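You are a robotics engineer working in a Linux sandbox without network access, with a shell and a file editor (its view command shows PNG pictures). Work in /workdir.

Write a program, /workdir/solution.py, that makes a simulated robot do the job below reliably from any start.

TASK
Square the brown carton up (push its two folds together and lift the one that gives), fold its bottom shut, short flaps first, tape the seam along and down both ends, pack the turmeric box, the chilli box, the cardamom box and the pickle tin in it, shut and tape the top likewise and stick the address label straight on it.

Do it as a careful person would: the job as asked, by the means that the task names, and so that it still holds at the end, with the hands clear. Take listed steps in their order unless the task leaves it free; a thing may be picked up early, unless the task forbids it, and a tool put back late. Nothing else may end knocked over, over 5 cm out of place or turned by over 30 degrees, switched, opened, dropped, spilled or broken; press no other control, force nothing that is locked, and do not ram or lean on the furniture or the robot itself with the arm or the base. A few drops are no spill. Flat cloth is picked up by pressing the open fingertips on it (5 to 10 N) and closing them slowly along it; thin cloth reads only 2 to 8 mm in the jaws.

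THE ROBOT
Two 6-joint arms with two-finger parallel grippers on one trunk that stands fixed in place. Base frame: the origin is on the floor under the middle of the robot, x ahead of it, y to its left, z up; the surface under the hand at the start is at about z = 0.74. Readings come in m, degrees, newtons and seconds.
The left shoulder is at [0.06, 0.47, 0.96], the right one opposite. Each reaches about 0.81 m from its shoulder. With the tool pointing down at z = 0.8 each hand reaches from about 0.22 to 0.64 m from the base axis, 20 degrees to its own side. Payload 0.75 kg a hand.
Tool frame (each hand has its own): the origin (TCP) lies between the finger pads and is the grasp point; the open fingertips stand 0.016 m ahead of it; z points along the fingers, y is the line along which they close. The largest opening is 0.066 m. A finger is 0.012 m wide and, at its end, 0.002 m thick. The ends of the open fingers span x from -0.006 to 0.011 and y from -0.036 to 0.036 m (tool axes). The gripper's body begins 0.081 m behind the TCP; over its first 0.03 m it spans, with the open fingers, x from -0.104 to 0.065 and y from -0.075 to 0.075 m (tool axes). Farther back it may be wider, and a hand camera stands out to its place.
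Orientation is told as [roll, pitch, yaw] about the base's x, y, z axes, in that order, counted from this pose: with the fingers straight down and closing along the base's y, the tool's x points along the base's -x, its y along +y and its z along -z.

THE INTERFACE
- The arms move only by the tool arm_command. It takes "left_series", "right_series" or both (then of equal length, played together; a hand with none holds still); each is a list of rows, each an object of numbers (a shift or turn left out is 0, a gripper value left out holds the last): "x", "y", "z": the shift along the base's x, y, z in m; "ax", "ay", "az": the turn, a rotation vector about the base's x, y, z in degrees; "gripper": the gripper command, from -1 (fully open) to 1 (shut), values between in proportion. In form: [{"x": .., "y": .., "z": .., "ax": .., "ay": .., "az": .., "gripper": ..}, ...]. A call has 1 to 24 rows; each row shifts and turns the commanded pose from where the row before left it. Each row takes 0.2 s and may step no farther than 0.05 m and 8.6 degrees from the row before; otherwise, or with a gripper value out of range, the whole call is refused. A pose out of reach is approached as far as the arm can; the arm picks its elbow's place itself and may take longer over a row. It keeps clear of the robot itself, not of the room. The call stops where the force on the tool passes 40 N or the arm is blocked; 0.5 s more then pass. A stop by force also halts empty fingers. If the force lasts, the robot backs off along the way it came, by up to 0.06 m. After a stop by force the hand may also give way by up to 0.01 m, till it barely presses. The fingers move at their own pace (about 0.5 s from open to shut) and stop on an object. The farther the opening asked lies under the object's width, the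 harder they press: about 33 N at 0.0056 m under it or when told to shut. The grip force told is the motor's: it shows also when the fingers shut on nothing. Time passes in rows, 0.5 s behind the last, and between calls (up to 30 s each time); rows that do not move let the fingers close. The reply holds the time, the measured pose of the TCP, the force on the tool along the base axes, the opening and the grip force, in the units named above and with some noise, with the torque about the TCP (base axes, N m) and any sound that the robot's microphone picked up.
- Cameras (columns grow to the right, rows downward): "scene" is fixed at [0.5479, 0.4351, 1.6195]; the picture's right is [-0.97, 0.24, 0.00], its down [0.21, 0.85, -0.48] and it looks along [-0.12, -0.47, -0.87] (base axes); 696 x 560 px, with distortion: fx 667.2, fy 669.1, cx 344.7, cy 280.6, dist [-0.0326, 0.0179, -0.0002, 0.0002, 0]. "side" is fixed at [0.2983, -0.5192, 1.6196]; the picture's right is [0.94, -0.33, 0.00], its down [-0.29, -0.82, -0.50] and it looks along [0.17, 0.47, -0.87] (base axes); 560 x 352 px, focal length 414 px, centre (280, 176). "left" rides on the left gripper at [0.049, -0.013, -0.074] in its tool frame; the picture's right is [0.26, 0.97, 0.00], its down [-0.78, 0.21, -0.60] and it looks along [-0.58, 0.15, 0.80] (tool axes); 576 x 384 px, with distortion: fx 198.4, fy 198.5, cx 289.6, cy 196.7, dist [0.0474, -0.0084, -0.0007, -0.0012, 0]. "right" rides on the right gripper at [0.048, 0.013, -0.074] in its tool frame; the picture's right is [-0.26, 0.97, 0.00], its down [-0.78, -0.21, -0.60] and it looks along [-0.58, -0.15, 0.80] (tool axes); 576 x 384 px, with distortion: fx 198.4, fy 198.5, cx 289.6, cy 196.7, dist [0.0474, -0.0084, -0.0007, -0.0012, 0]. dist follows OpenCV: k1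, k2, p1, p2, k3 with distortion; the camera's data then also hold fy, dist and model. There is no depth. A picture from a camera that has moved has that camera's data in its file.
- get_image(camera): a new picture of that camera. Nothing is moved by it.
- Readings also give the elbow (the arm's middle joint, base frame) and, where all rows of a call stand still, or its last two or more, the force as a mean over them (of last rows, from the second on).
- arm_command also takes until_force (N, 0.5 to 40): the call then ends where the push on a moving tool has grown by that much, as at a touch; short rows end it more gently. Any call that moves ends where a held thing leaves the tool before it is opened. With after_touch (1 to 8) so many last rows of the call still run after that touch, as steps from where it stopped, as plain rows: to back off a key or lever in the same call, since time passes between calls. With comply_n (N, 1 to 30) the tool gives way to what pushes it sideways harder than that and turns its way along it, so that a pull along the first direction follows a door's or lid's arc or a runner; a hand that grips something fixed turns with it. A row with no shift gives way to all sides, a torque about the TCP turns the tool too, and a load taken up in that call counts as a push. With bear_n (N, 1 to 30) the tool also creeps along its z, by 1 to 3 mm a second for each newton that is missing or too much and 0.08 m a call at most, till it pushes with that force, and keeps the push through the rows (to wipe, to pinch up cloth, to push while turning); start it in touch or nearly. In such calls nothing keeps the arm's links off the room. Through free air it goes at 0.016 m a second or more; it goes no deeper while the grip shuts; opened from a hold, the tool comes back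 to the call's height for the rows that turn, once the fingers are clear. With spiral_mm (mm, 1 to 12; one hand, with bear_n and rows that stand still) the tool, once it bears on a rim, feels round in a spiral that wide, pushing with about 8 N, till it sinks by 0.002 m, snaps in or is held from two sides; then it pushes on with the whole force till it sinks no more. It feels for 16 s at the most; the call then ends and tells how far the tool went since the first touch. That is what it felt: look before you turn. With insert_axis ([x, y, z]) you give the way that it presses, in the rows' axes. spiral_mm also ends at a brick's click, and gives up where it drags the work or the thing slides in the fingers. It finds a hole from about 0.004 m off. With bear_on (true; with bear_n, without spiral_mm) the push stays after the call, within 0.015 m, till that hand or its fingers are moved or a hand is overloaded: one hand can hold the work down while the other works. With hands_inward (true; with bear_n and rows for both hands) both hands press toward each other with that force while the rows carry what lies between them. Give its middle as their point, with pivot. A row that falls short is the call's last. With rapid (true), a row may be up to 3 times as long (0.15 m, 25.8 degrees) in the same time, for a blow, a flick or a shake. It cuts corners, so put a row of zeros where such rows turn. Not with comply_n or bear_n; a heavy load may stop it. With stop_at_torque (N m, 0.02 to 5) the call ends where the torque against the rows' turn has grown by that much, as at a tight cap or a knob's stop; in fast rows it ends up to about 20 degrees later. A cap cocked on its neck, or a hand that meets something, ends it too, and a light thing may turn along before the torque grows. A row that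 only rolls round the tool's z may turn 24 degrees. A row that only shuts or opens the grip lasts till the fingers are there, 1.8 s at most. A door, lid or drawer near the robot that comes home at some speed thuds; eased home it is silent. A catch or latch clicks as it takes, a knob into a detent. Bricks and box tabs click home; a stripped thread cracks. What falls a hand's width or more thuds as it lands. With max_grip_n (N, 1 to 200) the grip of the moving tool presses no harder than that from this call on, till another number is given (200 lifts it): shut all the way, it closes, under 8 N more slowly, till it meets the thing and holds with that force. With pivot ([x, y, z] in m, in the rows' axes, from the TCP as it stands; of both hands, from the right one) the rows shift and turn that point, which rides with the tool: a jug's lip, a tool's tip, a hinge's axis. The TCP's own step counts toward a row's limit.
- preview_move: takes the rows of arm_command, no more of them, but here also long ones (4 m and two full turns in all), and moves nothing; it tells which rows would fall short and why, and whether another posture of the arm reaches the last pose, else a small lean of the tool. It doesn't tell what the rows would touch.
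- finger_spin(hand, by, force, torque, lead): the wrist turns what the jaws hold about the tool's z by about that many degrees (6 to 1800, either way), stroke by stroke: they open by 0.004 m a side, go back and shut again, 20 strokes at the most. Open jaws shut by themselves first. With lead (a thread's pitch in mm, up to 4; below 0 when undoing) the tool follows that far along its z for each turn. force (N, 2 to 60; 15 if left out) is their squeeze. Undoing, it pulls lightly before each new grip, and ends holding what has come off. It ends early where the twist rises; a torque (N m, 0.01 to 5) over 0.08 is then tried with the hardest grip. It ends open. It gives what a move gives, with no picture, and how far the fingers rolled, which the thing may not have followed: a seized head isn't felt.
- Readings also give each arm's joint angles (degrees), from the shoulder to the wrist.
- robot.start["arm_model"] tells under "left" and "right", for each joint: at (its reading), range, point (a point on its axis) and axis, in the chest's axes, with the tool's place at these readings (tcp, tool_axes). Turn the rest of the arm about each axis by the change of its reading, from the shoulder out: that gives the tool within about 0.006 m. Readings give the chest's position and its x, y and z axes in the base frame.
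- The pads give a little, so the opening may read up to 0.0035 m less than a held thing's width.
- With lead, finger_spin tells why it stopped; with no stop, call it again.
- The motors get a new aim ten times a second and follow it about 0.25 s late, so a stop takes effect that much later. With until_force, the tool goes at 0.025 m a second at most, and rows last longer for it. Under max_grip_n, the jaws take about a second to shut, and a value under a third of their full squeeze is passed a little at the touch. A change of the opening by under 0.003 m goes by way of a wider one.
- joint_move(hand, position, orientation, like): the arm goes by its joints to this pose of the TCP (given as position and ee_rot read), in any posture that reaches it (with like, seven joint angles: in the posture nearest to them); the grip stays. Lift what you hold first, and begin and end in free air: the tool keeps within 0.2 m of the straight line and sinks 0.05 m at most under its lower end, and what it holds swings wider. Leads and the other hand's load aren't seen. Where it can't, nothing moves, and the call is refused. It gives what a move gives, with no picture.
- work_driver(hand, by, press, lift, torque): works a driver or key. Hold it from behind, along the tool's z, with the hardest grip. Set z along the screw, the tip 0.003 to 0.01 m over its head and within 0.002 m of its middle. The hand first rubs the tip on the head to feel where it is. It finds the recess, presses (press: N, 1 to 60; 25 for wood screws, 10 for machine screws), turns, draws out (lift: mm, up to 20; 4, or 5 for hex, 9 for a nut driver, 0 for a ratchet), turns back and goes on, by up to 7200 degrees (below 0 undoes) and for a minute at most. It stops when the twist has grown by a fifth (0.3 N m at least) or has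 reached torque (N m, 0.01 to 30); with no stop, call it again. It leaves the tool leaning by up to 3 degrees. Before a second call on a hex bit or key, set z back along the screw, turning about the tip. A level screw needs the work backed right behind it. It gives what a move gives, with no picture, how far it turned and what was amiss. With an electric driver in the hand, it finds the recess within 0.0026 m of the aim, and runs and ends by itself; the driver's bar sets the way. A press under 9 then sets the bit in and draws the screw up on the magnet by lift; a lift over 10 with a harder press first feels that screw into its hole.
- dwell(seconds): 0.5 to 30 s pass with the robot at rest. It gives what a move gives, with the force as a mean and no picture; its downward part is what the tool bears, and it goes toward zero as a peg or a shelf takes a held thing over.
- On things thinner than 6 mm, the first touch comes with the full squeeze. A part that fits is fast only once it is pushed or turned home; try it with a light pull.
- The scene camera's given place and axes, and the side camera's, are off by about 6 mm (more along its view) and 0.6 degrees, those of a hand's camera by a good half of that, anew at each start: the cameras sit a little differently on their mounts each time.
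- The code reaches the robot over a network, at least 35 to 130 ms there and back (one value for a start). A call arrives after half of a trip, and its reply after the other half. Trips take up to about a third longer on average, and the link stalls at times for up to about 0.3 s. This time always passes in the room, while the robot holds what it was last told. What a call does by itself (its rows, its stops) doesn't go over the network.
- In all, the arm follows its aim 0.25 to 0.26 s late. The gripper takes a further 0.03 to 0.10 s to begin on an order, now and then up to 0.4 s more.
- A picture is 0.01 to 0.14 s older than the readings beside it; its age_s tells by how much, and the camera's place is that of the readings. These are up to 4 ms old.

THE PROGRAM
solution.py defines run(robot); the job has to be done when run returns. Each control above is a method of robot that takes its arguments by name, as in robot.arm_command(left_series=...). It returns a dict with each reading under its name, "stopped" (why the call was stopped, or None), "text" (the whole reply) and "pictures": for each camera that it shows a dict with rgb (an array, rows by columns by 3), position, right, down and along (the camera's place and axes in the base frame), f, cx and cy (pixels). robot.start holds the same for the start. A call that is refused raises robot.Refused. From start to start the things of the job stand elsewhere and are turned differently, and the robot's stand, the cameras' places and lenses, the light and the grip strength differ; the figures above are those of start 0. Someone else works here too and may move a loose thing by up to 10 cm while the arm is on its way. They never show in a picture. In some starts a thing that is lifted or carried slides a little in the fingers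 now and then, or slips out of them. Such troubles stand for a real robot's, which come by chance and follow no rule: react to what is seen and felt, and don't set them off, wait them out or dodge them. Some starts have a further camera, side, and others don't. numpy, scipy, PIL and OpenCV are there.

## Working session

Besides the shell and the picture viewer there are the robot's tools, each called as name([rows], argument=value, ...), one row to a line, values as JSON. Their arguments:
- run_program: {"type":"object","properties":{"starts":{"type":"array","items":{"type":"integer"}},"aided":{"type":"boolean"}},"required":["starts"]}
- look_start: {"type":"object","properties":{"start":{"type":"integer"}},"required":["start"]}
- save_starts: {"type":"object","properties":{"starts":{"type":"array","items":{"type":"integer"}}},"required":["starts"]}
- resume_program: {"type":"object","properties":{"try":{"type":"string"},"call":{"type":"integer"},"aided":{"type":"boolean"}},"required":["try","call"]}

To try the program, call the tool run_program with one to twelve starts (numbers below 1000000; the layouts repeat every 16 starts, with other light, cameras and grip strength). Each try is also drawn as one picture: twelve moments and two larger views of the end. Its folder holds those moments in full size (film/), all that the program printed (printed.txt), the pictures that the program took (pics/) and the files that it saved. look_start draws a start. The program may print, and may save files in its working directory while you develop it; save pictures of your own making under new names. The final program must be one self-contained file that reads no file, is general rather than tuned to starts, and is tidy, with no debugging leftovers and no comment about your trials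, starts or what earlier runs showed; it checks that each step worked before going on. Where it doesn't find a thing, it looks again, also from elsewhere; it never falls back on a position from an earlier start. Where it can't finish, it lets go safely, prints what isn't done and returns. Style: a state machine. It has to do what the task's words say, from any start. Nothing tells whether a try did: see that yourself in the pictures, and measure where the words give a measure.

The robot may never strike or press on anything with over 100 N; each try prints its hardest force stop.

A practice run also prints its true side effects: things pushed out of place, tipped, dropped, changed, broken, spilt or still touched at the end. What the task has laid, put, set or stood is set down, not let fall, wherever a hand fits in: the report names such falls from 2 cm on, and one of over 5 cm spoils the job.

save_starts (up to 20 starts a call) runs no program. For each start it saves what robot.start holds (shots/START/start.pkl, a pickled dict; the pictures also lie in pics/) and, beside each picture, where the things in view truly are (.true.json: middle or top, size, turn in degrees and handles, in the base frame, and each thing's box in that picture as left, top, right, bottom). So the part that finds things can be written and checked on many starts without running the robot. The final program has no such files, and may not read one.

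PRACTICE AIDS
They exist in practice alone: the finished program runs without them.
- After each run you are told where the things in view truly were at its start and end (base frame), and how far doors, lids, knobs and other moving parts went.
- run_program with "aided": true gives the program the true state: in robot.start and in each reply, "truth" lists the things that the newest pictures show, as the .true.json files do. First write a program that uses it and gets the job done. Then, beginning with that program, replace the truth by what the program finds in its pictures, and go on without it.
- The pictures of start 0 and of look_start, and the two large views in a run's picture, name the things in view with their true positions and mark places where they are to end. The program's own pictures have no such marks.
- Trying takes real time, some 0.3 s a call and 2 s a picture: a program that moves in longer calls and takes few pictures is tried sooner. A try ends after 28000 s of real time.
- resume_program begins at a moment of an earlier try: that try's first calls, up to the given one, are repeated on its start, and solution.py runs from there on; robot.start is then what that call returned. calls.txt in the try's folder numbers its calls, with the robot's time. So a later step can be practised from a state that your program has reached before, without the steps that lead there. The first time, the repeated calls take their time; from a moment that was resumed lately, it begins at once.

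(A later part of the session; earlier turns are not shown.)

```bash
cd /workdir; sed -n 158,250p runs/060_start35/log.txt | cut -c1-210; cat dev/shim.py
```

```text
  see 270 carton moved 1.5 Carton (416 -189) yaw 28.3 corner 87.8 flaps [91 90 94 88] sup 0.64 n 305 doubt (3 4) cpu 1.1  | true (337 -229 876) y-61.0 t90 bbf=90 fbf=90 lbf=90 lw=87 rbf=91
   a 271 carry_carton:1527 l (344 -52 857) e(1 2 1) [60 37 112 2 -43 1] 2.3s
   a 272 carry_carton:1527 r (490 -325 855) e(0 0 0) [0 45 75 43 93 50] 0.8s
   m 273 carry_carton:1528 | l (357 -81 852) e(-1 -1 -3) F[-5 10 2] w59.8 q5=-39 T0.02 | r (477 -301 856) e(2 -3 1) F[12 -6 -4] w59.9 q5=89 T-0.02
   m 275 carry_carton:1529 | l (443 -93 854) e(3 3 -10) F[-10 17 2] w59.6 q5=-43 T-0.09 | r (442 -347 869) e(2 -3 5) F[0 -7 -6] w60.0 q5=69 T0.13
   m 276 carry_carton:1531 | l (441 -73 806) e(1 3 -8) F[10 -10 -4] w59.6 q5=-41 T0.02 | r (439 -363 817) e(-1 1 3) F[-6 3 2] w60.0 q5=63 T0.13
   m 277 carry_carton:1532 | l (441 -54 828) e(1 1 -7) F[10 -9 -3] w59.6 q5=-41 T-0.02 | r (441 -386 840) e(1 -1 5) F[-1 0 -5] w60.0 q5=67 T-0.08
  see 281 carton moved 9.1 Carton (440 -223) yaw -2.6 corner 92.2 flaps [-1 1 1 0] sup 0.63 n 298 doubt (4 3) cpu 0.9  | true (524 -220 792) y-92.0 t90 bbf=90 fbf=90 lbf=89 lw=87 rbf=91
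== pack call 284 t 462.2 cpu 32
   a 287 lift_good:1288 l (386 312 821) e(0 1 2) [25 15 117 2 50 116] 4.3s
  see 290 chilli box moved 0.2 Good (385 313) yaw 89.2 sup 0.93 n 172 doubt (3 3) cpu 0.0  | true (377 314 757) y-90.0 t0
   m 291 lift_good:1292 | l (384 309 783) e(-1 -1 -1) F[1 -1 3] w65.6 q5=44 T-0.01
  !! arm_command 292 474.6 stopped in row 5 (left hand): the force on the tool passed its limit at 41 N (the readings are from after the stop); the commanded pose is now the mea | 
   m 292 lift_good:1294 | l (394 306 773) e(0 0 0) F[0 0 0] w65.7 q5=39 T0.06
  XX Trouble('a move was stopped') ['pack:2029', 'hand_over:1372', 'relocate:1338', 'lift_good:1294', 'move_one:430', 'move:426']
== recover call 292 t 474.6 cpu 33
   m 294 let_go:2065 | r (324 -449 1157) e(1 -2 2) F[4 -2 5] w65.8 q5=79 T-0.10
   m 295 let_go:2065 | l (395 306 773) e(0 0 0) F[0 1 -1] w65.7 q5=40 T0.01
   m 296 retreat:434 | l (397 304 850) e(6 -3 8) F[-1 0 -5] w65.6 q5=52 T-0.04
== pack call 316 t 498.2 cpu 66
   a 319 lift_good:1288 l (417 253 818) e(-1 1 -1) [30 23 103 2 56 120] 35.2s
  see 322 chilli box moved 0.2 Good (418 255) yaw 88.0 sup 0.91 n 170 doubt (3 3) cpu 0.0  | true (411 257 757) y-92.0 t0
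   m 323 lift_good:1292 | l (416 254 782) e(-2 1 -2) F[2 -1 3] w65.6 q5=50 T0.06
   m 325 lift_good:1294 | l (415 254 749) e(-3 1 -1) F[2 -1 2] w65.6 q5=45 T0.02
   m 326 lift_good:1295 | l (415 254 749) e(-3 1 -1) F[0 0 5] w49.0 q5=45 T0.04
   m 327 lift_good:1301 | l (418 252 816) e(0 -1 2) F[1 0 -6] w49.0 q5=55 T-0.07
   a 329 put_down:1306 l (402 49 797) e(1 0 -2) [50 47 64 2 72 108] 3.0s
   m 330 put_down:1307 | l (400 51 749) e(0 2 1) F[0 0 4] w49.0 q5=64 T-0.04
   m 331 put_down:1310 | l (400 51 746) e(-1 2 -1) F[2 0 2] w65.7 q5=64 T0.06
   m 332 put_down:1311 | l (402 49 814) e(1 0 -1) F[1 0 -4] w65.7 q5=73 T-0.01
== pack call 332 t 547.0 cpu 67
   a 336 lift_good:1288 r (389 31 819) e(1 2 3) [58 39 80 -3 32 2] 6.6s
  see 339 chilli box moved 3.4 Good (400 53) yaw 56.6 sup 0.92 n 135 doubt (5 6) cpu 0.0  | true (396 53 757) y-123.0 t0
   m 340 lift_good:1292 | r (395 45 784) e(1 -1 -1) F[-4 -9 2] w65.8 q5=31 T-0.05
   m 341 lift_good:1294 | r (395 47 753) e(1 1 3) F[-2 -6 3] w65.8 q5=27 T-0.05
   m 342 lift_good:1295 | r (395 47 753) e(1 2 2) F[-4 -7 5] w49.2 q5=27 T-0.03
   m 343 lift_good:1301 | r (395 47 815) e(1 2 0) F[1 0 -7] w49.2 q5=35 T-0.09
   a 346 put_inside:1383 r (479 -173 968) e(1 -1 2) [32 10 101 16 36 -72] 5.4s
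  see 350 carton moved 1.9 Carton (441 -221) yaw -2.5 corner 93.8 flaps [0 0 1 1] sup 0.52 n 278 doubt (3 7) cpu 1.0  | true (524 -220 792) y-92.0 t90 bbf=90 fbf=90 lbf=89 lw=87 rbf=91
   a 351 put_inside:1383 r (477 -172 967) e(-1 1 2) [32 10 101 16 36 -74] 2.2s
   m 352 put_inside:1384 | r (476 -174 891) e(-2 -1 -4) F[-1 0 2] w49.2 q5=24 T0.00
   m 354 put_inside:1386 | r (489 -162 771) e(2 -4 5) F[-5 -4 7] w49.2 q5=10 T0.05
   m 355 put_inside:1393 | r (490 -162 769) e(2 -4 3) F[-5 -4 4] w62.4 q5=10 T-0.01
   m 356 put_inside:1394 | r (485 -170 968) e(2 0 3) F[0 1 -4] w62.5 q5=36 T-0.03
== pack call 356 t 581.6 cpu 68
   a 360 lift_good:1288 l (299 370 816) e(-2 1 -3) [22 1 139 2 44 -82] 5.0s
  see 363 turmeric box moved 0.6 Good (300 367) yaw 254.0 sup 0.76 n 114 doubt (3 4) cpu 0.3  | true (292 368 757) y-105.0 t0
   m 364 lift_good:1292 | l (298 370 781) e(-3 1 -3) F[0 -1 3] w65.7 q5=35 T-0.00
   m 367 lift_good:1294 | l (298 369 746) e(-3 0 -3) F[0 -2 2] w65.7 q5=27 T-0.02
   m 368 lift_good:1295 | l (297 370 746) e(-3 0 -4) F[0 -1 6] w49.5 q5=27 T-0.08
  !! arm_command 369 599.0 stopped in row 4 (left hand): the held thing left the tool; the commanded pose is now the measured one | 
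   m 369 lift_good:1301 | l (303 368 816) e(0 0 0) F[0 1 1] w0.0 q5=42 T0.01
  XX Trouble('a move was stopped') ['pack:2029', 'hand_over:1372', 'relocate:1338', 'lift_good:1301', 'move_one:430', 'move:426']
== recover call 369 t 599.0 cpu 69
   m 371 let_go:2065 | r (323 -447 1155) e(0 0 0) F[3 3 5] w66.0 q5=80 T0.08
   m 372 let_go:2065 | l (303 368 816) e(0 0 0) F[-1 1 0] w19.7 q5=42 T0.02
   m 373 retreat:434 | l (298 370 881) e(-5 2 -5) F[1 1 -4] w19.7 q5=58 T0.01
== pack call 393 t 623.8 cpu 95
   a 396 lift_good:1288 l (301 370 816) e(-1 1 -3) [22 1 138 2 44 -81] 30.5s
  see 399 turmeric box moved 0.4 Good (302 367) yaw 255.0 sup 0.70 n 117 doubt (3 4) cpu 0.4  | true (293 368 757) y-105.0 t0
   m 400 lift_good:1292 | l (300 369 781) e(-3 0 -3) F[2 0 3] w65.9 q5=35 T0.04
   m 403 lift_good:1294 | l (300 370 747) e(-2 1 -2) F[0 -2 3] w65.9 q5=27 T0.01
   m 404 lift_good:1295 | l (300 369 746) e(-2 0 -3) F[3 -1 7] w49.2 q5=27 T0.11
   m 405 lift_good:1301 | l (306 369 815) e(4 0 1) F[0 0 -6] w49.2 q5=42 T-0.03
   a 407 put_down:1306 l (405 51 799) e(2 -1 0) [50 48 63 2 72 -72] 3.3s
   m 408 put_down:1307 | l (403 54 751) e(0 2 4) F[2 0 7] w49.1 q5=64 T0.06
   m 409 put_down:1310 | l (403 55 747) e(0 2 0) F[2 -1 2] w65.8 q5=64 T0.05
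   m 410 put_down:1311 | l (405 52 815) e(2 0 1) F[0 -1 -5] w65.8 q5=72 T-0.05
== pack call 410 t 669.7 cpu 96
   a 413 lift_good:1288 r (389 31 817) e(1 2 0) [58 40 80 -2 32 1] 5.6s
  see 416 turmeric box moved 4.5 Good (402 55) yaw 417.1 sup 0.90 n 138 doubt (4 5) cpu 0.0  | true (397 54 757) y-122.0 t0
   m 417 lift_good:1292 | r (398 43 783) e(1 -4 -2) F[-4 -9 2] w66.0 q5=31 T-0.06
   m 419 lift_good:1294 | r (396 48 752) e(-1 1 1) F[-4 -7 4] w66.0 q5=28 T0.00
   m 420 lift_good:1295 | r (396 48 752) e(-1 1 1) F[-6 -10 3] w48.9 q5=28 T0.04
  !! arm_command 421 686.9 stopped in row 4 (right hand): the held thing left the tool; the commanded pose is now the measured one | 
   m 421 lift_good:1301 | r (397 52 820) e(0 0 0) F[0 -1 1] w0.1 q5=36 T-0.02
  XX Trouble('a move was stopped') ['pack:2027', 'lift_good:1301', 'move_one:430', 'move:426']
== recover call 421 t 686.9 cpu 96
   m 423 let_go:2065 | l (324 446 1155) e(0 -1 0) F[4 -2 4] w65.8 q5=82 T-0.05
   m 424 let_go:2065 | r (396 51 819) e(0 -1 -1) F[3 5 1] w19.8 q5=36 T0.02
   m 425 retreat:434 | r (376 21 866) e(-3 -3 -16) F[5 10 -3] w19.8 q5=39 T0.07
== pack call 445 t 711.0 cpu 120
   a 447 lift_good:1288 l (397 52 821) e(-1 0 1) [50 44 65 2 74 108] 28.8s
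  see 450 turmeric box moved 0.4 Good (399 54) yaw 416.6 sup 0.89 n 137 doubt (3 3) cpu 0.0  | true (393 55 757) y-123.0 t0
   m 451 lift_good:1292 | l (396 53 784) e(-2 1 -1) F[1 -1 2] w65.8 q5=68 T-0.06
   m 452 lift_good:1294 | l (397 53 749) e(0 1 0) F[0 -1 2] w65.8 q5=64 T-0.07
   m 453 lift_good:1295 | l (397 53 748) e(-1 1 -2) F[2 -4 4] w49.0 q5=64 T-0.06
   m 454 lift_good:1301 | l (399 51 813) e(2 -1 -1) F[1 0 -6] w49.0 q5=73 T0.05
   a 456 put_down:1306 l (403 29 799) e(2 0 -1) [51 51 56 2 75 109] 1.6s
   m 457 put_down:1307 | l (399 29 749) e(-2 0 1) F[1 -1 4] w49.0 q5=68 T0.04
   m 458 put_down:1310 | l (398 30 746) e(-3 1 -1) F[1 -1 2] w65.9 q5=68 T0.10
   m 459 put_down:1311 | l (400 27 816) e(-1 -2 1) F[1 0 -4] w65.9 q5=77 T0.09
== pack call 459 t 751.6 cpu 120

# ======================= DEV ONLY
import pickle, base64, json, time, traceback, sys, functools
np.set_printoptions(precision=4, suppress=True, linewidth=170)
LOG = open('log.txt', 'w'); CALL0 = 0; JOB = None; STOP = lambda job, name, n: False
def log(*a): print(*a, file=LOG); LOG.flush()
def mm(v): return '(' + ' '.join('%d' % round(x * 1000) for x in v) + ')'
def ii(v): return '[' + ' '.join('%d' % round(x) for x in v) + ']'
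class Rec:
    def __init__(s, r): s._r = r; s.start = r.start; s.Refused = r.Refused; s.n = 0; s.truth = {}; s.last = r.start
    def __getattr__(s, n):
        def f(**k):
            t0 = s.last.get('t', 0); o = getattr(s._r, n)(**k); s.n += 1
            if 'left_position' in o: s.last = o
            rows = len(k.get('left_series') or k.get('right_series') or [])
            if o.get('stopped') or (rows and o['t'] - t0 < .2 * rows): log('  !!', n, s.n + CALL0, o.get('t'), str(o.get('stopped'))[:150], '|', '' if o.get('stopped') else o['text'][-350:].replace('\n', ' '))
            if o.get('heard'): log('  heard', s.n + CALL0, str(o['heard'])[:200])
            for t in o.get('truth') or []: s.truth[t['name']] = t
            if n == 'get_image' and 'DRY' not in globals():
                with open('shots.pkl', 'ab') as fh: pickle.dump(dict(call=s.n + CALL0, camera=k['camera'], pic={a: (cv2.imencode('.png', b)[1] if a == 'rgb' else b) for a, b in o['pictures'][k['camera']].items()}, truth=o.get('truth'), read={a: b for a, b in s.last.items() if 'joint' in a or 'width' in a or a == 't'}), fh)
            return o
        return f
def call(): return JOB.body.robot.n + CALL0
def brief(t):
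    return '%s %s yaw %.1f' % (type(t).__name__, mm(t.foot[:2]), t.yaw) + (' corner %.1f flaps %s' % (t.corner, ii(t.flaps)) if isinstance(t, Carton) else ' corner %.1f' % t.corner if isinstance(t, Tube) else '')
def true_text(name):
    th = JOB.body.robot.truth; s = ''
    if name == 'carton':
        for n in sorted(th):
            if 'now' in th[n] and 'carton' in n and ('wall' not in n or 'left' in n) and abs(th[n]['now']) > 2: s += ' %s=%d' % (''.join(w[0] for w in n.split()[2:]), th[n]['now'])
    t = th.get({'carton': 'brown carton', 'gun': 'red tape gun', 'feeder': 'address label'}.get(name, name))
    JOB.body.robot.truth = {}
    return (' | true %s y%s t%s' % (mm(t['centre']), t.get('yaw'), t.get('tilt')) if t else '') + s
def patch(cls, name):
    def deco(f):
        old = getattr(cls, name)
        @functools.wraps(old)
        def new(self, *a, **k): return f(lambda: old(self, *a, **k), self, *a, **k)
        setattr(cls, name, new)
    return deco
def caller():
    return next((f'{f.name}:{f.lineno}' for f in traceback.extract_stack()[::-1] if f.name not in ('caller', 'new', '_', '<lambda>', 'move', 'move_one', 'move_both', 'reach', 'reach_one', 'reach_both', '<dictcomp>', 'see', 'approach', '<listcomp>')), '')
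@patch(Body, 'move')
def _(do, b, left=None, right=None, **k):
    who = caller()
    try: return do()
    finally:
        if not who.startswith('correct'):
            log('   m', call(), who, *['| %s %s e%s F%s w%.1f q5=%d T%.2f' % (a.name[0], mm(a.now.place), mm(a.now.place - a.goal.place), ii(b.robot.last[a.name + '_ft_force']), a.width * 1000, a.reading[4], vec(*b.robot.last[a.name + '_torque']) @ a.chain(a.reading)[3][:, 2]) for a, p in zip(b.arms, (left, right)) if p is not None])
@patch(Body, 'approach')
def _(do, b, arm, *a, **k):
    t = b.time; r = do(); log('   a', call(), caller(), arm.name[0], mm(arm.now.place), 'e' + mm(arm.now.place - arm.goal.place), ii(arm.reading), '%.1fs' % (b.time - t)); return r
@patch(Eyes, 'search')
def _(do, e, thing, *a, **k):
    t = time.process_time(); seen, f = do(); e.last = 'sup %.2f n %d doubt %s cpu %.1f' % (f.support, f.count, mm(f.doubt[:2] * 10), time.process_time() - t); e.seen = seen
    if JOB and not JOB.things: log('  found', getattr(seen, 'name', ''), brief(seen), e.last)
    return seen, f
@patch(Bench, 'update')
def _(do, j, name, views):
    r = do(); log('  see', call(), name, 'NOT SURE' if r is None else 'moved %.1f' % (r * 1000), brief(j.eyes.seen), j.eyes.last, true_text(name)); return r
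for _n in ('see_gun_in_hand', 'see_label', 'tape_gaps', 'squaring_site', 'take_label'):
    @patch(Job, _n)
    def _(do, j, *a, _n=_n, **k):
        t = time.process_time(); r = do()
        log('  ' + _n, call(), {'see_gun_in_hand': lambda: (mm(r.at(Gun.ROLLER)), ii(rotvec(r.axes @ np.diag([1, -1, -1])))), 'squaring_site': lambda: (brief(r[0]), [g.name for g in r[1]])}.get(_n, lambda: r)(), 'cpu %.1f' % (time.process_time() - t)); return r
class _U(pickle.Unpickler):
    def find_class(s, m, n): return globals()[n] if n in globals() and not m.startswith(('numpy', 'builtins', 'collections', 'scipy')) else super().find_class(m, n)
class Halt(Exception): pass
SEEN = Counter()
for _n in [n for n in vars(Job) if callable(getattr(Job, n)) and n[0] != '_' and n not in ('park', 'let_go', 'see_gun_in_hand', 'see_label', 'tape_gaps', 'squaring_site', 'take_label')]:
    @patch(Job, _n)
    def _(do, j, _n=_n):
        global FIRST
        if FIRST: name, FIRST = FIRST, None; return getattr(j, name)
        r = j.body.robot; SEEN[_n] += 1; log('==', _n, 'call', call(), 't', j.body.time, 'cpu %.0f' % time.process_time())
        c = call(); j.body.robot = None; pickle.dump((c, j, {k: v for k, v in r.last.items() if k not in ('pictures', 'truth')}, _n), open('ck_%d.pkl' % c, 'wb')); j.body.robot = r
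        if STOP(j, _n, SEEN[_n]): raise Halt
        try: return do()
        except Exception as e: log('  XX', repr(e), [f'{f.name}:{f.lineno}' for f in traceback.extract_tb(e.__traceback__) if f.name not in ('new', '_', '<lambda>')]); raise
        finally:
            if _n == 'find_things': log('  table', mm(j.table), [a.offset.round(1) for a in j.arms], *['\n    %s %s' % (n, brief(t)) for n, t in j.things.items()])
FIRST = None; _run, _Job = run, Job
def run(robot):
    global CALL0, JOB, FIRST
    import io, types
    m = types.ModuleType(__name__); m.__dict__.update(globals()); sys.modules.setdefault(__name__, m); sys.modules[__name__].__dict__.update(globals())
    robot = Rec(robot)
    if 'left_position' not in robot.start: robot.start = robot.last = robot.dwell(seconds=.5)
    if robot.start['t'] > 1:
        q = lambda d: vec(*d['left_joint angles'], *d['right_joint angles'], d['t'] / 10)
        CALL0, JOB, _, FIRST = min((_U(io.BytesIO(base64.b64decode(v))).load() for v in RESUME), key=lambda a: norm(q(a[2]) - q(robot.start)))
        JOB.body.robot = robot; JOB.body.take(robot.start)
        for a in JOB.arms: a.__dict__ = dict(Arm(a.name).__dict__, **a.__dict__)
        robot.start = dict(robot.start, pictures={}); JOB.__dict__ = dict(Job(robot).__dict__, **JOB.__dict__)
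    else: JOB = Job(robot)
    Job.__new__ = lambda *a: JOB; Job.__init__ = lambda *a: None
    try: _run(robot)
    except Halt: print('halted')
    log('== END call', call(), 't', JOB.body.time)
@patch(Arm, 'first_possible')
def _(do, a, paths, boxes=()):
    r = do()
    if boxes: log('  way', [p is r for p in paths].index(True))
    return r
@patch(View, 'tint_step')
def _(do, v, p, o):
    r = do()
    if np.isfinite(r).any() and 'DRY' not in globals(): log('    tint', v.camera.name, ii(o * 10), ' '.join('-' if x != x else '%d' % (x * 100) for x in r))
    return r
```

```bash
cd /workdir; sed -n 250,330p runs/060_start35/log.txt | grep -v "^   [ma] " | cut -c1-230; grep -n "pickle\|cardamom" runs/060_start35/log.txt | cut -c1-200; cat dev/J.py
```

```text
== pack call 459 t 751.6 cpu 120
  see 466 turmeric box moved 3.8 Good (399 32) yaw 416.4 sup 0.71 n 113 doubt (4 6) cpu 0.3  | true (395 32 757) y-123.0 t0
  see 477 carton moved 2.1 Carton (441 -221) yaw -2.6 corner 93.7 flaps [0 0 1 1] sup 0.57 n 260 doubt (3 9) cpu 0.7  | true (524 -219 792) y-92.0 t90 bbf=90 fbf=90 lbf=89 lw=87 rbf=91
== pack call 482 t 784.7 cpu 122
  see 489 cardamom box moved 0.9 Good (298 232) yaw -45.2 sup 0.87 n 61 doubt (5 6) cpu 0.0  | true (291 233 755) y135.0 t0
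== pack call 499 t 807.1 cpu 122
  see 506 cardamom box moved 0.7 Good (401 31) yaw 415.8 sup 0.86 n 89 doubt (4 6) cpu 0.0  | true (398 31 755) y56.0 t0
  see 517 carton moved 5.9 Carton (442 -216) yaw -2.2 corner 94.5 flaps [0 0 1 1] sup 0.61 n 262 doubt (3 7) cpu 0.7  | true (525 -215 792) y-92.0 t90 bbf=90 fbf=90 lbf=89 lw=87 rbf=89
== pack call 524 t 841.4 cpu 123
== place_carton call 524 t 841.4 cpu 123
  see 535 carton moved 1.6 Carton (441 -216) yaw -2.6 corner 92.6 flaps [1 -1 1 1] sup 0.61 n 283 doubt (4 7) cpu 0.7  | true (525 -215 792) y-92.0 t90 bbf=90 fbf=90 lbf=89 lw=87 rbf=89
  see 547 carton moved 6.6 Carton (435 -188) yaw 25.0 corner 92.6 flaps [1 -1 1 0] sup 0.67 n 296 doubt (3 7) cpu 0.8  | true (510 -145 792) y-64.0 t90 bbf=90 fbf=90 lbf=89 lw=87 rbf=89
== place_carton call 547 t 866.8 cpu 125
== shut call 547 t 866.8 cpu 125
  see 556 carton moved 0.8 Carton (435 -188) yaw 24.9 corner 92.9 flaps [1 -1 1 0] sup 0.72 n 245 doubt (4 7) cpu 0.8  | true (510 -145 792) y-64.0 t90 bbf=90 fbf=90 lbf=89 lw=87 rbf=89
  see 564 carton moved 7.9 Carton (440 -186) yaw 23.7 corner 92.8 flaps [95 52 -1 1] sup 0.67 n 325 doubt (3 4) cpu 0.9  | true (514 -148 792) y-65.0 t90 bbf=90 fbf=90 lbf=89 ltf=94 lw=87 rbf=89 rtf=51
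  XX Trouble('the right short flap is not creased') ['shut:1975', 'fold_short_flaps:1615']
== recover call 571 t 899.8 cpu 127
== END call 571 t 899.8
6:  found cardamom box Good (418 181) yaw 88.5 sup 0.85 n 528 doubt (2 3) cpu 1.0
7:  found pickle tin Good (623 347) yaw 0.0 sup 0.60 n 178 doubt (4 7) cpu 0.9
14:    cardamom box Good (419 181) yaw 88.3 
15:    pickle tin Good (625 348) yaw 0.0
17:  squaring_site 42 ('Flat (434 -169) yaw -0.0', ['turmeric box', 'cardamom box']) cpu 0.5
19:  see 47 cardamom box moved 0.1 Good (419 181) yaw 88.2 sup 0.91 n 104 doubt (3 5) cpu 0.0  | true (412 184 755) y-91.0 t0
266:  see 489 cardamom box moved 0.9 Good (298 232) yaw -45.2 sup 0.87 n 61 doubt (5 6) cpu 0.0  | true (291 233 755) y135.0 t0
277:  see 506 cardamom box moved 0.7 Good (401 31) yaw 415.8 sup 0.86 n 89 doubt (4 6) cpu 0.0  | true (398 31 755) y56.0 t0
exec(open('/workdir/dev/V.py').read())
def job_of(s):
    class R: start=start_of(s); Refused=Exception
    global JOB
    JOB=j=Job(Rec(R)); j.things,j.table,off=_U(open('/workdir/dev/layouts.pkl','rb')).load()[s%16]
    for a,o in zip(j.arms,off): a.offset=o; a.aim=Body.REST
    return j
def ck(run,c=None):
    global JOB
    fs=sorted(glob.glob(f'/workdir/runs/{run}/ck_*.pkl'),key=lambda f:int(f.split('ck_')[1][:-4])); f=fs[-1] if c is None else f'/workdir/runs/{run}/ck_{c}.pkl'
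    JOB=j=_U(open(f,'rb')).load()[1]; return j
def views_of(run,j,a,b):
    o=[]
    for s in shots(run):
        if a<=s['call']<=b:
            for arm in j.arms: arm.reading=np.delete(np.asarray(s['read'][arm.name+'_joint angles'],float),2); arm.width=s['read'][arm.name+'_gripper_width']
            v=View(j.eyes.cameras[s['camera']],s['pic']); v.call=s['call']; v.truth={t['name']:t for t in s['truth'] or []}; o.append(v)
    return o
def logline(run,pat): return [l for l in open(f'/workdir/runs/{run}/log.txt') if pat in l]
def ck_after(run,c):
    cs=sorted(int(f.split('ck_')[1][:-4]) for f in glob.glob(f'/workdir/runs/{run}/ck_*.pkl')); return ck(run,next((k for k in cs if k>=c),cs[-1]))
def faces(run,c,px=1000):
    """rectified right end | top | left end from the views up to call c"""
    j=ck_after(run,c); V=views_of(run,j,c-len(j.eyes.cameras)+1,c); C=j.carton; e=(C.LENGTH+C.BOARD)/2; T=np.arange(-.07,.07,1/px); o=[]
    for P,n in (([(-e,u) for u in np.arange(-.09,.004,1/px)],-C.along),([(a,.006) for a in np.arange(-e,e,1/px)],UP),([(e,u) for u in np.arange(.004,-.09,-1/px)],C.along)):
        G=np.array([C.at(a,0,u) for a,u in P])[None]+T[:,None,None]*C.across
        v=max(V,key=lambda v:unit(v.place-G.mean((0,1)))@n*v.holds(v.project(G)).mean()); im=v.colours(v.project(G)); o+=[im*150/np.median(im[...,0]),np.full((len(T),3,3),255.)]
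    return np.hstack(o)
```

```bash
cd /workdir; cat src/30_things.py; sed -n 100,306p src/40_sight.py
```

```text
# ---------------------------------------------------------------- things

TABLE = 0.74
Table = namedtuple("Table", "height near left")  # with the x of its near edge and the y of its left one


@dataclass
class Thing:
    """Something on the table. Its `solids` are coloured shapes to know it by, the most telling one first."""
    x: float
    y: float
    yaw: float
    table: float

    YAWS = range(-48, 49, 12)  # to try in a search
    AREA = (0.24, 0.74), (-0.25, 0.55)  # to search in
    spread = (0.02, 0.02, 15)  # of its values, from one look to the next

    @property
    def values(self):
        return vec(self.x, self.y, self.yaw)

    def with_values(self, values):
        return replace(self, x=values[0], y=values[1], yaw=values[2])

    @property
    def foot(self):
        return vec(self.x, self.y, self.table)

    def become(self, other):
        """Take on what was seen; gives how far that moves it."""
        moved = norm(other.foot - self.foot) + abs(np.radians(other.yaw - self.yaw)) * self.patch()[1].half.max()
        vars(self).update(vars(other))
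        return moved

    def forms(self):
        """What it may look like after a mishap."""
        return [self]

    def patch(self):
        """The colour and the rough shape to search for."""
        return self.solids()[0]

    def boxes(self):
        """What the arms have to keep clear of."""
        return [box for _, box in self.solids()]


class Flat(Thing):
    """The flat carton, from the middle of the fold that lies on the table; `yaw` points to its top flaps."""
    AREA = (0.24, 0.76), (-0.72, 0.3)
    LONG, SHORT, HALF_HEIGHT = 0.24, 0.17, 0.1365
    corner = 2.0  # how far its outer folds are open

    @property
    def along(self):
        return heading(self.yaw + 90)

    def at(self, along, ahead, up):
        return self.foot + UP * up + self.along * along + heading(self.yaw) * ahead

    def forms(self):
        place = self.x, self.y, wrap(self.yaw, 180), self.table
        return [Flat(*place), Carton(*place)] + [Tube(*place, corner) for corner in (15, 35, 55, 75, 90)]

    def patch(self):
        overhang, half = self.SHORT * cos(self.corner), self.SHORT / 2 * sin(self.corner) + 0.004
        return "card", Box(self.at((self.LONG - overhang) / 2, 0, half), about_z(self.yaw),
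                           vec(self.HALF_HEIGHT, (self.LONG + overhang) / 2, half))

    def solids(self):
        """Each wall, and the strip that its two flaps make."""
        side, ahead = self.SHORT * (UP * sin(self.corner) - self.along * cos(self.corner)), heading(self.yaw)
        folds = [self.at(0, 0, 0.004), self.at(self.LONG, 0, 0.004)]
        folds, found = folds + [fold + side for fold in folds[::-1]], []
        for start, end, half in zip(folds, folds[1:] + folds, (0.0515, 0.0475) * 2):
            axes = np.column_stack([ahead, unit(end - start), np.cross(ahead, unit(end - start))])
            wall = Box((start + end) / 2 - axes[:, 2] * 0.002, axes, vec(half, norm(end - start) / 2, Carton.BOARD / 2))
            found += [("card", wall), ("card", wall._replace(half=wall.half + vec(Carton.FLAP, -Carton.BOARD, 0)))]
        return found


@dataclass
class Tube(Flat):
    """The opened carton, lying on a long wall."""
    corner: float = 90.0

    spread = Thing.spread + (10,)

    @property
    def values(self):
        return vec(self.x, self.y, self.yaw, self.corner)

    def with_values(self, values):
        return replace(super().with_values(values), corner=values[3])


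@dataclass
class Carton(Thing):
    """The standing carton.

    `along` runs down the seam to the end on the robot's left, `across` to the
    far side; `rim` is the height of the upper short flaps' folds.
    """
    upright: bool = False  # on its shut bottom, not on its open top flaps
    corner: float = 90.0  # the angle in the near left corner
    flaps: np.ndarray = field(default_factory=lambda: np.zeros(4))  # how far left, right, near and far are folded in

    LENGTH, WIDTH, DEPTH, FLAP, BOARD = 0.244, 0.174, 0.094, 0.085, 0.0035
    STEP = 0.004  # the long flaps fold this much beyond the short ones
    YAWS, AREA = range(-80, 100, 20), Flat.AREA

    @property
    def values(self):
        return vec(self.x, self.y, self.yaw, self.corner, *np.where(self.flaps < 10, 0, self.flaps))

    @property
    def spread(self):
        return Thing.spread + (6, *np.where(self.flaps < 10, 1.5, 8))  # uncreased flaps stand straight

    def with_values(self, values):
        return replace(super().with_values(values), corner=values[3], flaps=np.array(values[4:]))

    @property
    def rim(self):
        return self.table + self.DEPTH + self.STEP + (self.BOARD / 2 if self.upright else self.FLAP)

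    @property
    def along(self):
        return heading(self.yaw + 90)

    @property
    def across(self):
        return heading(self.yaw)

    def at(self, along, across, up):
        return vec(self.x, self.y, self.rim + up) + self.along * along + heading(self.yaw + self.corner - 90) * across

    @property
    def taped(self):
        """Whether the long flaps lie flat, as they do by themselves only under tape."""
        return self.flaps[2:].min() > 78

    def forms(self):
        if not self.upright and self.flaps.max() < 20:
            return [self] + Flat(self.x, self.y, 0, self.table).forms()
        turned = [replace(self, upright=True, flaps=np.zeros(4))] if self.taped else []
        return [self] + turned + [replace(self, flaps=vec(*flaps)) for flaps in
                                  ((45, 55, 0, 0), (45, 90, 0, 0), (82, 90, 35, 0), (82, 90, 35, 35), (90, 90, 90, 90))]

    def patch(self):
        half = (self.rim - self.table) / 2
        return "card", Box(self.foot + UP * half, about_z(self.yaw), vec(self.WIDTH / 2, self.LENGTH / 2, half))

    def solids(self):
        """The floor, the four walls, down to the table, and the four upper flaps."""
        walls, flaps = [Box(self.foot + UP * self.BOARD, about_z(self.yaw), vec(0.085, 0.118, self.BOARD / 2))], []
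        ends = heading(self.yaw + self.corner)
        for middle, outwards, width, angle in zip(
                (self.at(self.LENGTH / 2, 0, 0), self.at(-self.LENGTH / 2, 0, 0),
                 self.at(0, -self.WIDTH / 2, self.STEP), self.at(0, self.WIDTH / 2, self.STEP)),
                (ends, -ends, -self.across, self.across), (self.WIDTH, self.WIDTH, self.LENGTH, self.LENGTH),
                self.flaps):
            axes, height = about_z(bearing(outwards)), middle[2] - self.table
            walls.append(Box(middle - UP * height / 2, axes, vec(self.BOARD, width, height) / 2))
            axes = axes @ about_y(-angle)
            flaps.append(Box(middle + axes[:, 2] * self.FLAP / 2, axes,
                             vec(self.BOARD, width - 3 * self.BOARD, self.FLAP) / 2))
        return [("card", panel) for panel in walls + flaps]


class Gun(Thing):
    """The tape gun, from its handle. Its axes run to the nose, to the roll's side, and along the roller."""
    YAWS, AREA = range(-45, 61, 15), ((0.3, 0.85), (-0.85, -0.25))
    ROLLER, GRIP, WEIGHT = vec(0.2355, -0.0325, 0), vec(0.048, 0, -0.007), 4.0
    PARTS = (("red", (0.132, 0.0263, 0.025), (0.0373, 0.0373, 0.001), 24),
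             ("red", (0.0076, 0, 0), (0.0647, 0.0098, 0.0147), 4),
             ("tape", (0.132, 0.0263, 0), (0.0528, 0.0528, 0.0248), 24),
             ("tape", ROLLER, (0.012, 0.012, 0.0248), 12))
    BALLS = np.array([(-0.05, 0, 0, 0.025), (0, 0, 0, 0.025), (0.132, 0.0275, 0, 0.056), (0.225, -0.025, 0, 0.028)])

    @property
    def frame(self):
        return Frame(self.foot + UP * 0.029, about_z(self.yaw))

    @classmethod
    def in_jaws(cls, values):
        """Its frame in tool axes, where it has slid and turned by these values since it was gripped."""
        axes = turn(values[3:]) @ np.diag([1.0, -1, -1])
        return Frame(values[:3] - axes @ cls.GRIP, axes)

    def solids(self, frame=None):
        frame = frame or self.frame
        return [(kind, Box(frame.at(middle), frame.axes, vec(*half), sides)) for kind, middle, half, sides in self.PARTS]

    def boxes(self):
        nose = Box(self.frame.at((0.17, -0.012, 0)), self.frame.axes, vec(0.08, 0.033, 0.029))
        return [box for _, box in self.solids()[1:3]] + [nose]


GOODS = {"turmeric box": ("yellow", (0.09, 0.05, 0.034)), "chilli box": ("red", (0.09, 0.05, 0.034)),
         "cardamom box": ("green", (0.075, 0.045, 0.03)), "pickle tin": ("tin", (0.056, 0.056, 0.042))}

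# How a good is gripped: tilted along it, tilted across it, rolled about the fingers, and how far behind its middle.
Hold = namedtuple("Hold", "tilt aside roll behind", defaults=(0, 0, 0.0))


@dataclass
class Good(Thing):
    """A thing to be packed; the jaws take it across its second size."""
    name: str
    lie: tuple = (0, 1, 2)  # which of its sizes run along it, across it and up

    YAWS, ROUNDING = range(0, 180, 15), 0.00045
    LIES = (0, 1, 2), (0, 2, 1), (1, 2, 0)

    @property
    def size(self):
        return np.take(GOODS[self.name][1], self.lie)

    @property
    def round(self):
        return self.size[0] == self.size[1]

    @property
    def grip_height(self):
        return max(0.025, self.size[2] - 0.025)

    def forms(self):
        return [replace(self, lie=lie) for lie in self.LIES]

    def solids(self):
        kind, size = GOODS[self.name]
        axes = about_z(0 if self.round else self.yaw) @ np.eye(3)[list(self.lie)]
        return [(kind, Box(self.foot + UP * self.size[2] / 2, axes, vec(*size) / 2 - self.ROUNDING,
                           24 if kind == "tin" else 4))]

    def balls(self):
        middle = self.foot + UP * self.size[2] / 2
        reach = heading(self.yaw) * (self.size[0] - self.size[1] * 0.9) / 2
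        return np.array([(*(middle + reach * k), self.size[1] * 0.55) for k in (-1, 0, 1)])

    def turns(self):
        """The same good under each yaw that it looks the same in."""
        return [replace(self, yaw=self.yaw + a) for a in range(0, 360, 30 if self.round else 180)]

    def grasp(self, hold, lift=0.0, opening=None):
        towards = heading(self.yaw)
        axes = turn(towards * hold.aside) @ leaning(towards, hold.tilt) @ about_z(hold.roll)
        tcp = self.foot + UP * (self.grip_height + lift) - towards * hold.behind
        return Goal(tcp + axes @ FINGERTIP, axes, opening)


class Feeder(Thing):
    """The label feeder, from the label's middle; `yaw` points away from the label's free end."""
    LABEL, HEIGHT = vec(0.115, 0.077, 0.0002), 0.0755
    AREA = (0.4, 0.82), (-0.25, 0.55)

    def solids(self):
        return [("paper", Box(self.foot + UP * self.HEIGHT, about_z(self.yaw), self.LABEL / 2))]

    def boxes(self):
        axes = about_z(self.yaw)
        return [Box(self.foot + axes @ vec(ahead, 0, self.HEIGHT / 2), axes, vec(*size, self.HEIGHT) / 2)
                for ahead, size in ((0, self.LABEL[:2]), (0.026, (0.118, 0.12)))]


        """For rows of four points on a face of card: how far the inner two differ in tint from the outer; NaN where hidden."""
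        pixels = self.project(points)
        colours = self.colours(pixels)
        tints = np.diff(np.log(colours + 6))
        plain = self.holds(pixels) & (self.likeness("dark", colours) < 0.5)
        plain[:, ::3] &= self.likeness("card", colours[:, ::3]) > 0.6
        facing = unit(self.place - points[0, 0]) @ outwards > 0.2
        steps = np.linalg.norm(tints[:, 1:3] - tints[:, ::3].mean(axis=1, keepdims=True), axis=2).min(axis=1)
        return np.where(plain.all(axis=1) & facing, steps, np.nan)

    def outline(self, solids):
        """Points on the outline of the coloured solids: solid, place in it, place, tangent and way out."""
        found = []
        for index, (kind, solid) in enumerate(solids):
            spacing = max(0.003, 4 * norm(solid.middle - self.place) / self.focal[0], solid.half.max() / 15)
            local, tangents = solid.outline(self.place, spacing)
            points = solid.at(local)
            out = np.cross(tangents, points - self.place)
            out *= (np.sign(np.sum(out * (points - solid.middle), axis=1)) / np.linalg.norm(out, axis=1))[:, None]
            free = self.shows(points)
            for other_kind, other in solids:
                if other is not solid and other_kind == kind:
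                    free &= ~other.hit(self.place, points + out * 0.001)
            found.append((np.full(free.sum(), index), local[free], points[free], tangents[free], out[free]))
        return [np.concatenate(column) for column in zip(*found)]

    def find_edges(self, solids, reach):
        """Look across the solids' outline, as far as `reach`, for where their colour ends."""
        solid, local, points, tangents, out = self.outline(solids)
        if not len(solid):
            return Marks(solid, local, local[:, :2], local[:, :2], local[:, 0], 0)
        pixels = self.project(points)
        normals = (self.project(points + tangents * 1e-4) - pixels)[:, ::-1] * vec(1, -1)
        normals /= np.linalg.norm(normals, axis=1, keepdims=True) + 1e-12
        scale = np.sum((self.project(points + out * 1e-4) - pixels) * normals, axis=1) / 1e-4
        normals, scale = normals * np.sign(scale)[:, None], np.abs(scale)
        stride = normals * np.maximum(0.5, reach * scale / 12)[:, None]
        colours = self.colours(pixels[:, None] + np.arange(-18, 19)[:, None] * stride[:, None])
        like, dark = np.zeros(colours.shape[:2]), self.likeness("dark", colours)
        kinds = np.array([kind for kind, _ in solids])[solid]
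        for kind in set(kinds):
            like[kinds == kind] = self.likeness(kind, colours[kinds == kind])
        steps = np.arange(-12, 13)
        fall = np.stack([like[:, k + 13:k + 18].mean(axis=1) - like[:, k + 19:k + 24].mean(axis=1) for k in steps], 1)
        shiny = np.log(colours[kinds == "tin"] + 20)  # shows any colour, so any sharp step counts
        fall[kinds == "tin"] = np.tanh(np.linalg.norm(shiny[:, 4:-8] - shiny[:, 8:-4], axis=2) / 0.4)
        best = np.argmax(fall - np.abs(steps) / 60, axis=1)
        rows, window = np.arange(len(best))[:, None], best[:, None] + np.arange(13)
        near = colours[rows, window]
        contrast = near[:, :4].mean(axis=1) - near[:, -4:].mean(axis=1)
        slope = np.maximum(np.einsum("nkc,nc->nk", near[:, 1:-3] - near[:, 3:-1], contrast), 0) ** 2 + 1e-6
        pixels = pixels + stride * (steps[best] + slope @ np.arange(-4, 5) / slope.sum(axis=1))[:, None]
        within, without = dark[:, 12:18].mean(axis=1), dark[:, 19:25].mean(axis=1)
        clear = np.select([kinds == "paper", kinds == "tin"], [within < 0.8, without < 0.5], within + without < 0.5)
        good = (fall[rows[:, 0], best] > 0.4) & self.holds(pixels)
        good &= (kinds == "paper") | (dark[rows, window[:, 8:]].mean(axis=1) < 0.4)
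        return Marks(solid[good], local[good], pixels[good], normals[good], np.hypot(0.5, scale[good] * 0.0008),
                     int(np.sum(clear | good)))

    def misfit(self, solids, marks):
        """How far the solids' outline lies from the marks, in standard errors."""
        middles, spans = (np.array(column)[marks.solid] for column in zip(*[(s.middle, s.axes * s.half) for _, s in solids]))
        pixels = self.project(middles + np.einsum("nij,nj->ni", spans, marks.local))
        return np.sum((pixels - marks.pixels) * marks.normals, axis=1) / marks.sigma


class Fit(namedtuple("Fit", "values doubt support count")):
    """Values with their standard errors; the share of the outline in plain view, and the points, that lie on edges."""

    @property
    def merit(self):
        return self.count * self.support

    @property
    def sure(self):
        return self.support > (0.35 if self.count > 120 else 0.5) and self.count >= 20 and self.doubt[:2].max() < 0.003


def fit(build, start, spread, views, reaches, guess=None):
    """Adjust the values that `build` makes coloured solids from, till their outlines lie on edges in the views."""
    start, spread = np.asarray(start, float), np.asarray(spread, float)
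    moved = np.zeros(len(start)) if guess is None else (guess - start) / spread
    for reach in reaches:
        solids = build(start + moved * spread)
        marks = [view.find_edges(solids, reach) for view in views]

        def misfit(change):
            changed = build(start + (moved + change) * spread)
            return np.concatenate([view.misfit(changed, m) for view, m in zip(views, marks)])
        errors, change = misfit(0), np.zeros(len(start))
        slopes = np.column_stack([(misfit(d) - errors) / 0.01 for d in np.eye(len(start)) * 0.01])
        for tolerance in np.geomspace(reach / 0.0015, max(1.5, reach / 0.008), 6):
            weights = 0.15 / (1 + ((errors + slopes @ change) / tolerance) ** 2) ** 2
            normal = (slopes.T * weights) @ slopes + np.eye(len(start))
            change = -np.linalg.solve(normal, (slopes.T * weights) @ errors + moved)
        moved += change
    count = int(np.sum(np.abs(errors + slopes @ change) < 2.5))
    return Fit(start + moved * spread, np.sqrt(np.diag(np.linalg.inv(normal))) * spread,
               count / (sum(m.tried for m in marks) + 5), count)



class Eyes:
    """The cameras, and finding things with them."""
    CELL = 0.004  # of the maps that are searched

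    def __init__(self, body):
        self.body = body
        arms = {arm.name: arm for arm in body.arms}
        self.cameras = {name: Camera(name, arms.get(name))
                        for name in sorted({"scene", *arms, *body.robot.start["pictures"]})}

    def look(self, *arms, fixed=True):
        """New views from the hands of these arms and from the fixed cameras."""
        return [View(camera, self.body.robot.get_image(camera=name)["pictures"][name])
                for name, camera in self.cameras.items() if (camera.arm in arms if camera.arm else fixed)]

    def balance(self, views, points):
        for camera in self.cameras.values():
            camera.balance(views, points)

    def grid(self, area, height):
        x, y = np.meshgrid(*[np.arange(low, high, self.CELL) for low, high in area])
        return np.dstack([x, y, np.full(x.shape, height)])

    @staticmethod
    def overlay(views, points, kind):
        """What the views agree on at a grid of points: a colour, and edges as numbers of twice their slope's angle."""
        colour, edges, plain, held = 0, 0, 0.3, 0.5
        for view in views:
            colours, inside = view.colours(view.project(points)), view.shows(points)
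            weight = inside * (1 if kind in ("tin", "paper") else 1 - view.likeness("dark", colours))
            down, across = np.gradient(np.log(colours + 20), axis=(0, 1))
            edge = np.sum((across + 1j * down) ** 2, axis=2)
            colour, plain = colour + weight * view.likeness(kind, colours), plain + weight
            edges, held = edges + inside * edge / (np.abs(edge) + 0.01), held + inside
        return colour / plain - 0.3 * ramp(plain, 0.3, 1), edges / held

    def find_table(self, things, views):
        """The table's near and left edge: the plainest straight lines beyond the things on it."""
        height, near, left = things[0].table, min(thing.x for thing in things), max(thing.y for thing in things)
        points = self.grid(((0.16, near - 0.01), (-0.7, left)), height)
        lines = self.overlay(views, points, "card")[1].real.mean(axis=0)
        near = points[0, lines.argmax(), 0] if lines.max() > 0.2 else near - 0.03
        points = self.grid(((near, near + 0.2), (left + 0.02, left + 0.3)), height)
        lines = -self.overlay(views, points, "card")[1].real.mean(axis=1)
        return Table(height, near, points[lines.argmax(), 0, 1] if lines.max() > 0.12 else left + 0.03)

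    def guesses(self, thing, views, others=()):
        """Where the views, laid over each other at the thing's height, show its colour and outline; best first."""
        kind, patch = thing.patch()
        points = self.grid(thing.AREA, patch.middle[2] + (0 if kind == "card" else patch.half[2]))
        colour, edges = self.overlay(views, points, kind)
        free = np.all([box.distance(points) > 0.01 for box in others] + [points[..., 0] > 0], axis=0)
        reach = self.CELL * (norm(patch.half[:2]) // self.CELL + 3)
        near, found = self.grid([(-reach, reach + 1e-6)] * 2, 0), []
        for yaw in thing.YAWS:
            turned = replace(thing, x=0, y=0, yaw=yaw)
            patch = turned.patch()[1]
            face = ramp(-patch._replace(middle=NONE, half=patch.half + UP).distance(near), -self.CELL, self.CELL)
            down, across = np.gradient(face)
            rim = (across + 1j * down) ** 2
            score = free * (cv2.filter2D(colour, -1, face / face.sum()) / 2 + (
                cv2.filter2D(edges.real, -1, rim.real) + cv2.filter2D(edges.imag, -1, rim.imag)) / np.abs(rim).sum())
            x, y, _ = points[np.unravel_index(score.argmax(), score.shape)] - patch.middle
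            found.append((score.max(), replace(turned, x=x, y=y)))
        return [guess for _, guess in sorted(found, key=lambda item: -item[0])]

    @staticmethod
    def refine(thing, views, reaches=(0.016, 0.008, 0.004)):
        found = fit(lambda values: thing.with_values(values).solids(), thing.values, thing.spread, views, reaches)
        return thing.with_values(found.values), found

    def search(self, thing, views, others=()):
        """The thing where it fits the views best, and that fit."""
        near, found = self.refine(thing, views)
        if found.sure and found.support > 0.75:
            return near, found
        fits = [self.refine(guess, views, (0.03, 0.016, 0.008, 0.004))
                for guess in [thing] + self.guesses(thing, views, others)[:7]]
        far, best = max(fits, key=lambda pair: pair[1].merit)
        if best.merit < 1.1 * found.merit:
            return near, found
        return replace(far, yaw=thing.yaw + wrap(far.yaw - thing.yaw, 180)), best

    def calibrate(self, things, views, reaches):
        """Fit the joints' offsets, the cameras' seats, the table's height and the things to all views at once."""
        arms, cameras = self.body.arms, list(self.cameras.values())

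        def placed(values):
            parts = iter(np.split(values, np.cumsum([6] * (2 + len(cameras)) + [3] * len(things))))
            for arm in arms:
                arm.offset = next(parts)
            for camera in cameras:
                camera.seat = next(parts)
            for view in views:
                view.locate()
            return [replace(thing.with_values(part), table=values[-1]) for thing, part in zip(things, parts)]
        known = ([(np.zeros(6), arm.OFFSET_SPREAD, arm.offset) for arm in arms]
                 + [(np.zeros(6), camera.spread, camera.seat) for camera in cameras]
                 + [(thing.values, thing.spread, thing.values) for thing in things] + [([TABLE], [0.004], [things[0].table])])
        start, spread, guess = map(np.concatenate, zip(*known))
        found = fit(lambda values: [solid for thing in placed(values) for solid in thing.solids()],
                    start, spread, views, reaches, guess)
        return placed(found.values), found
```

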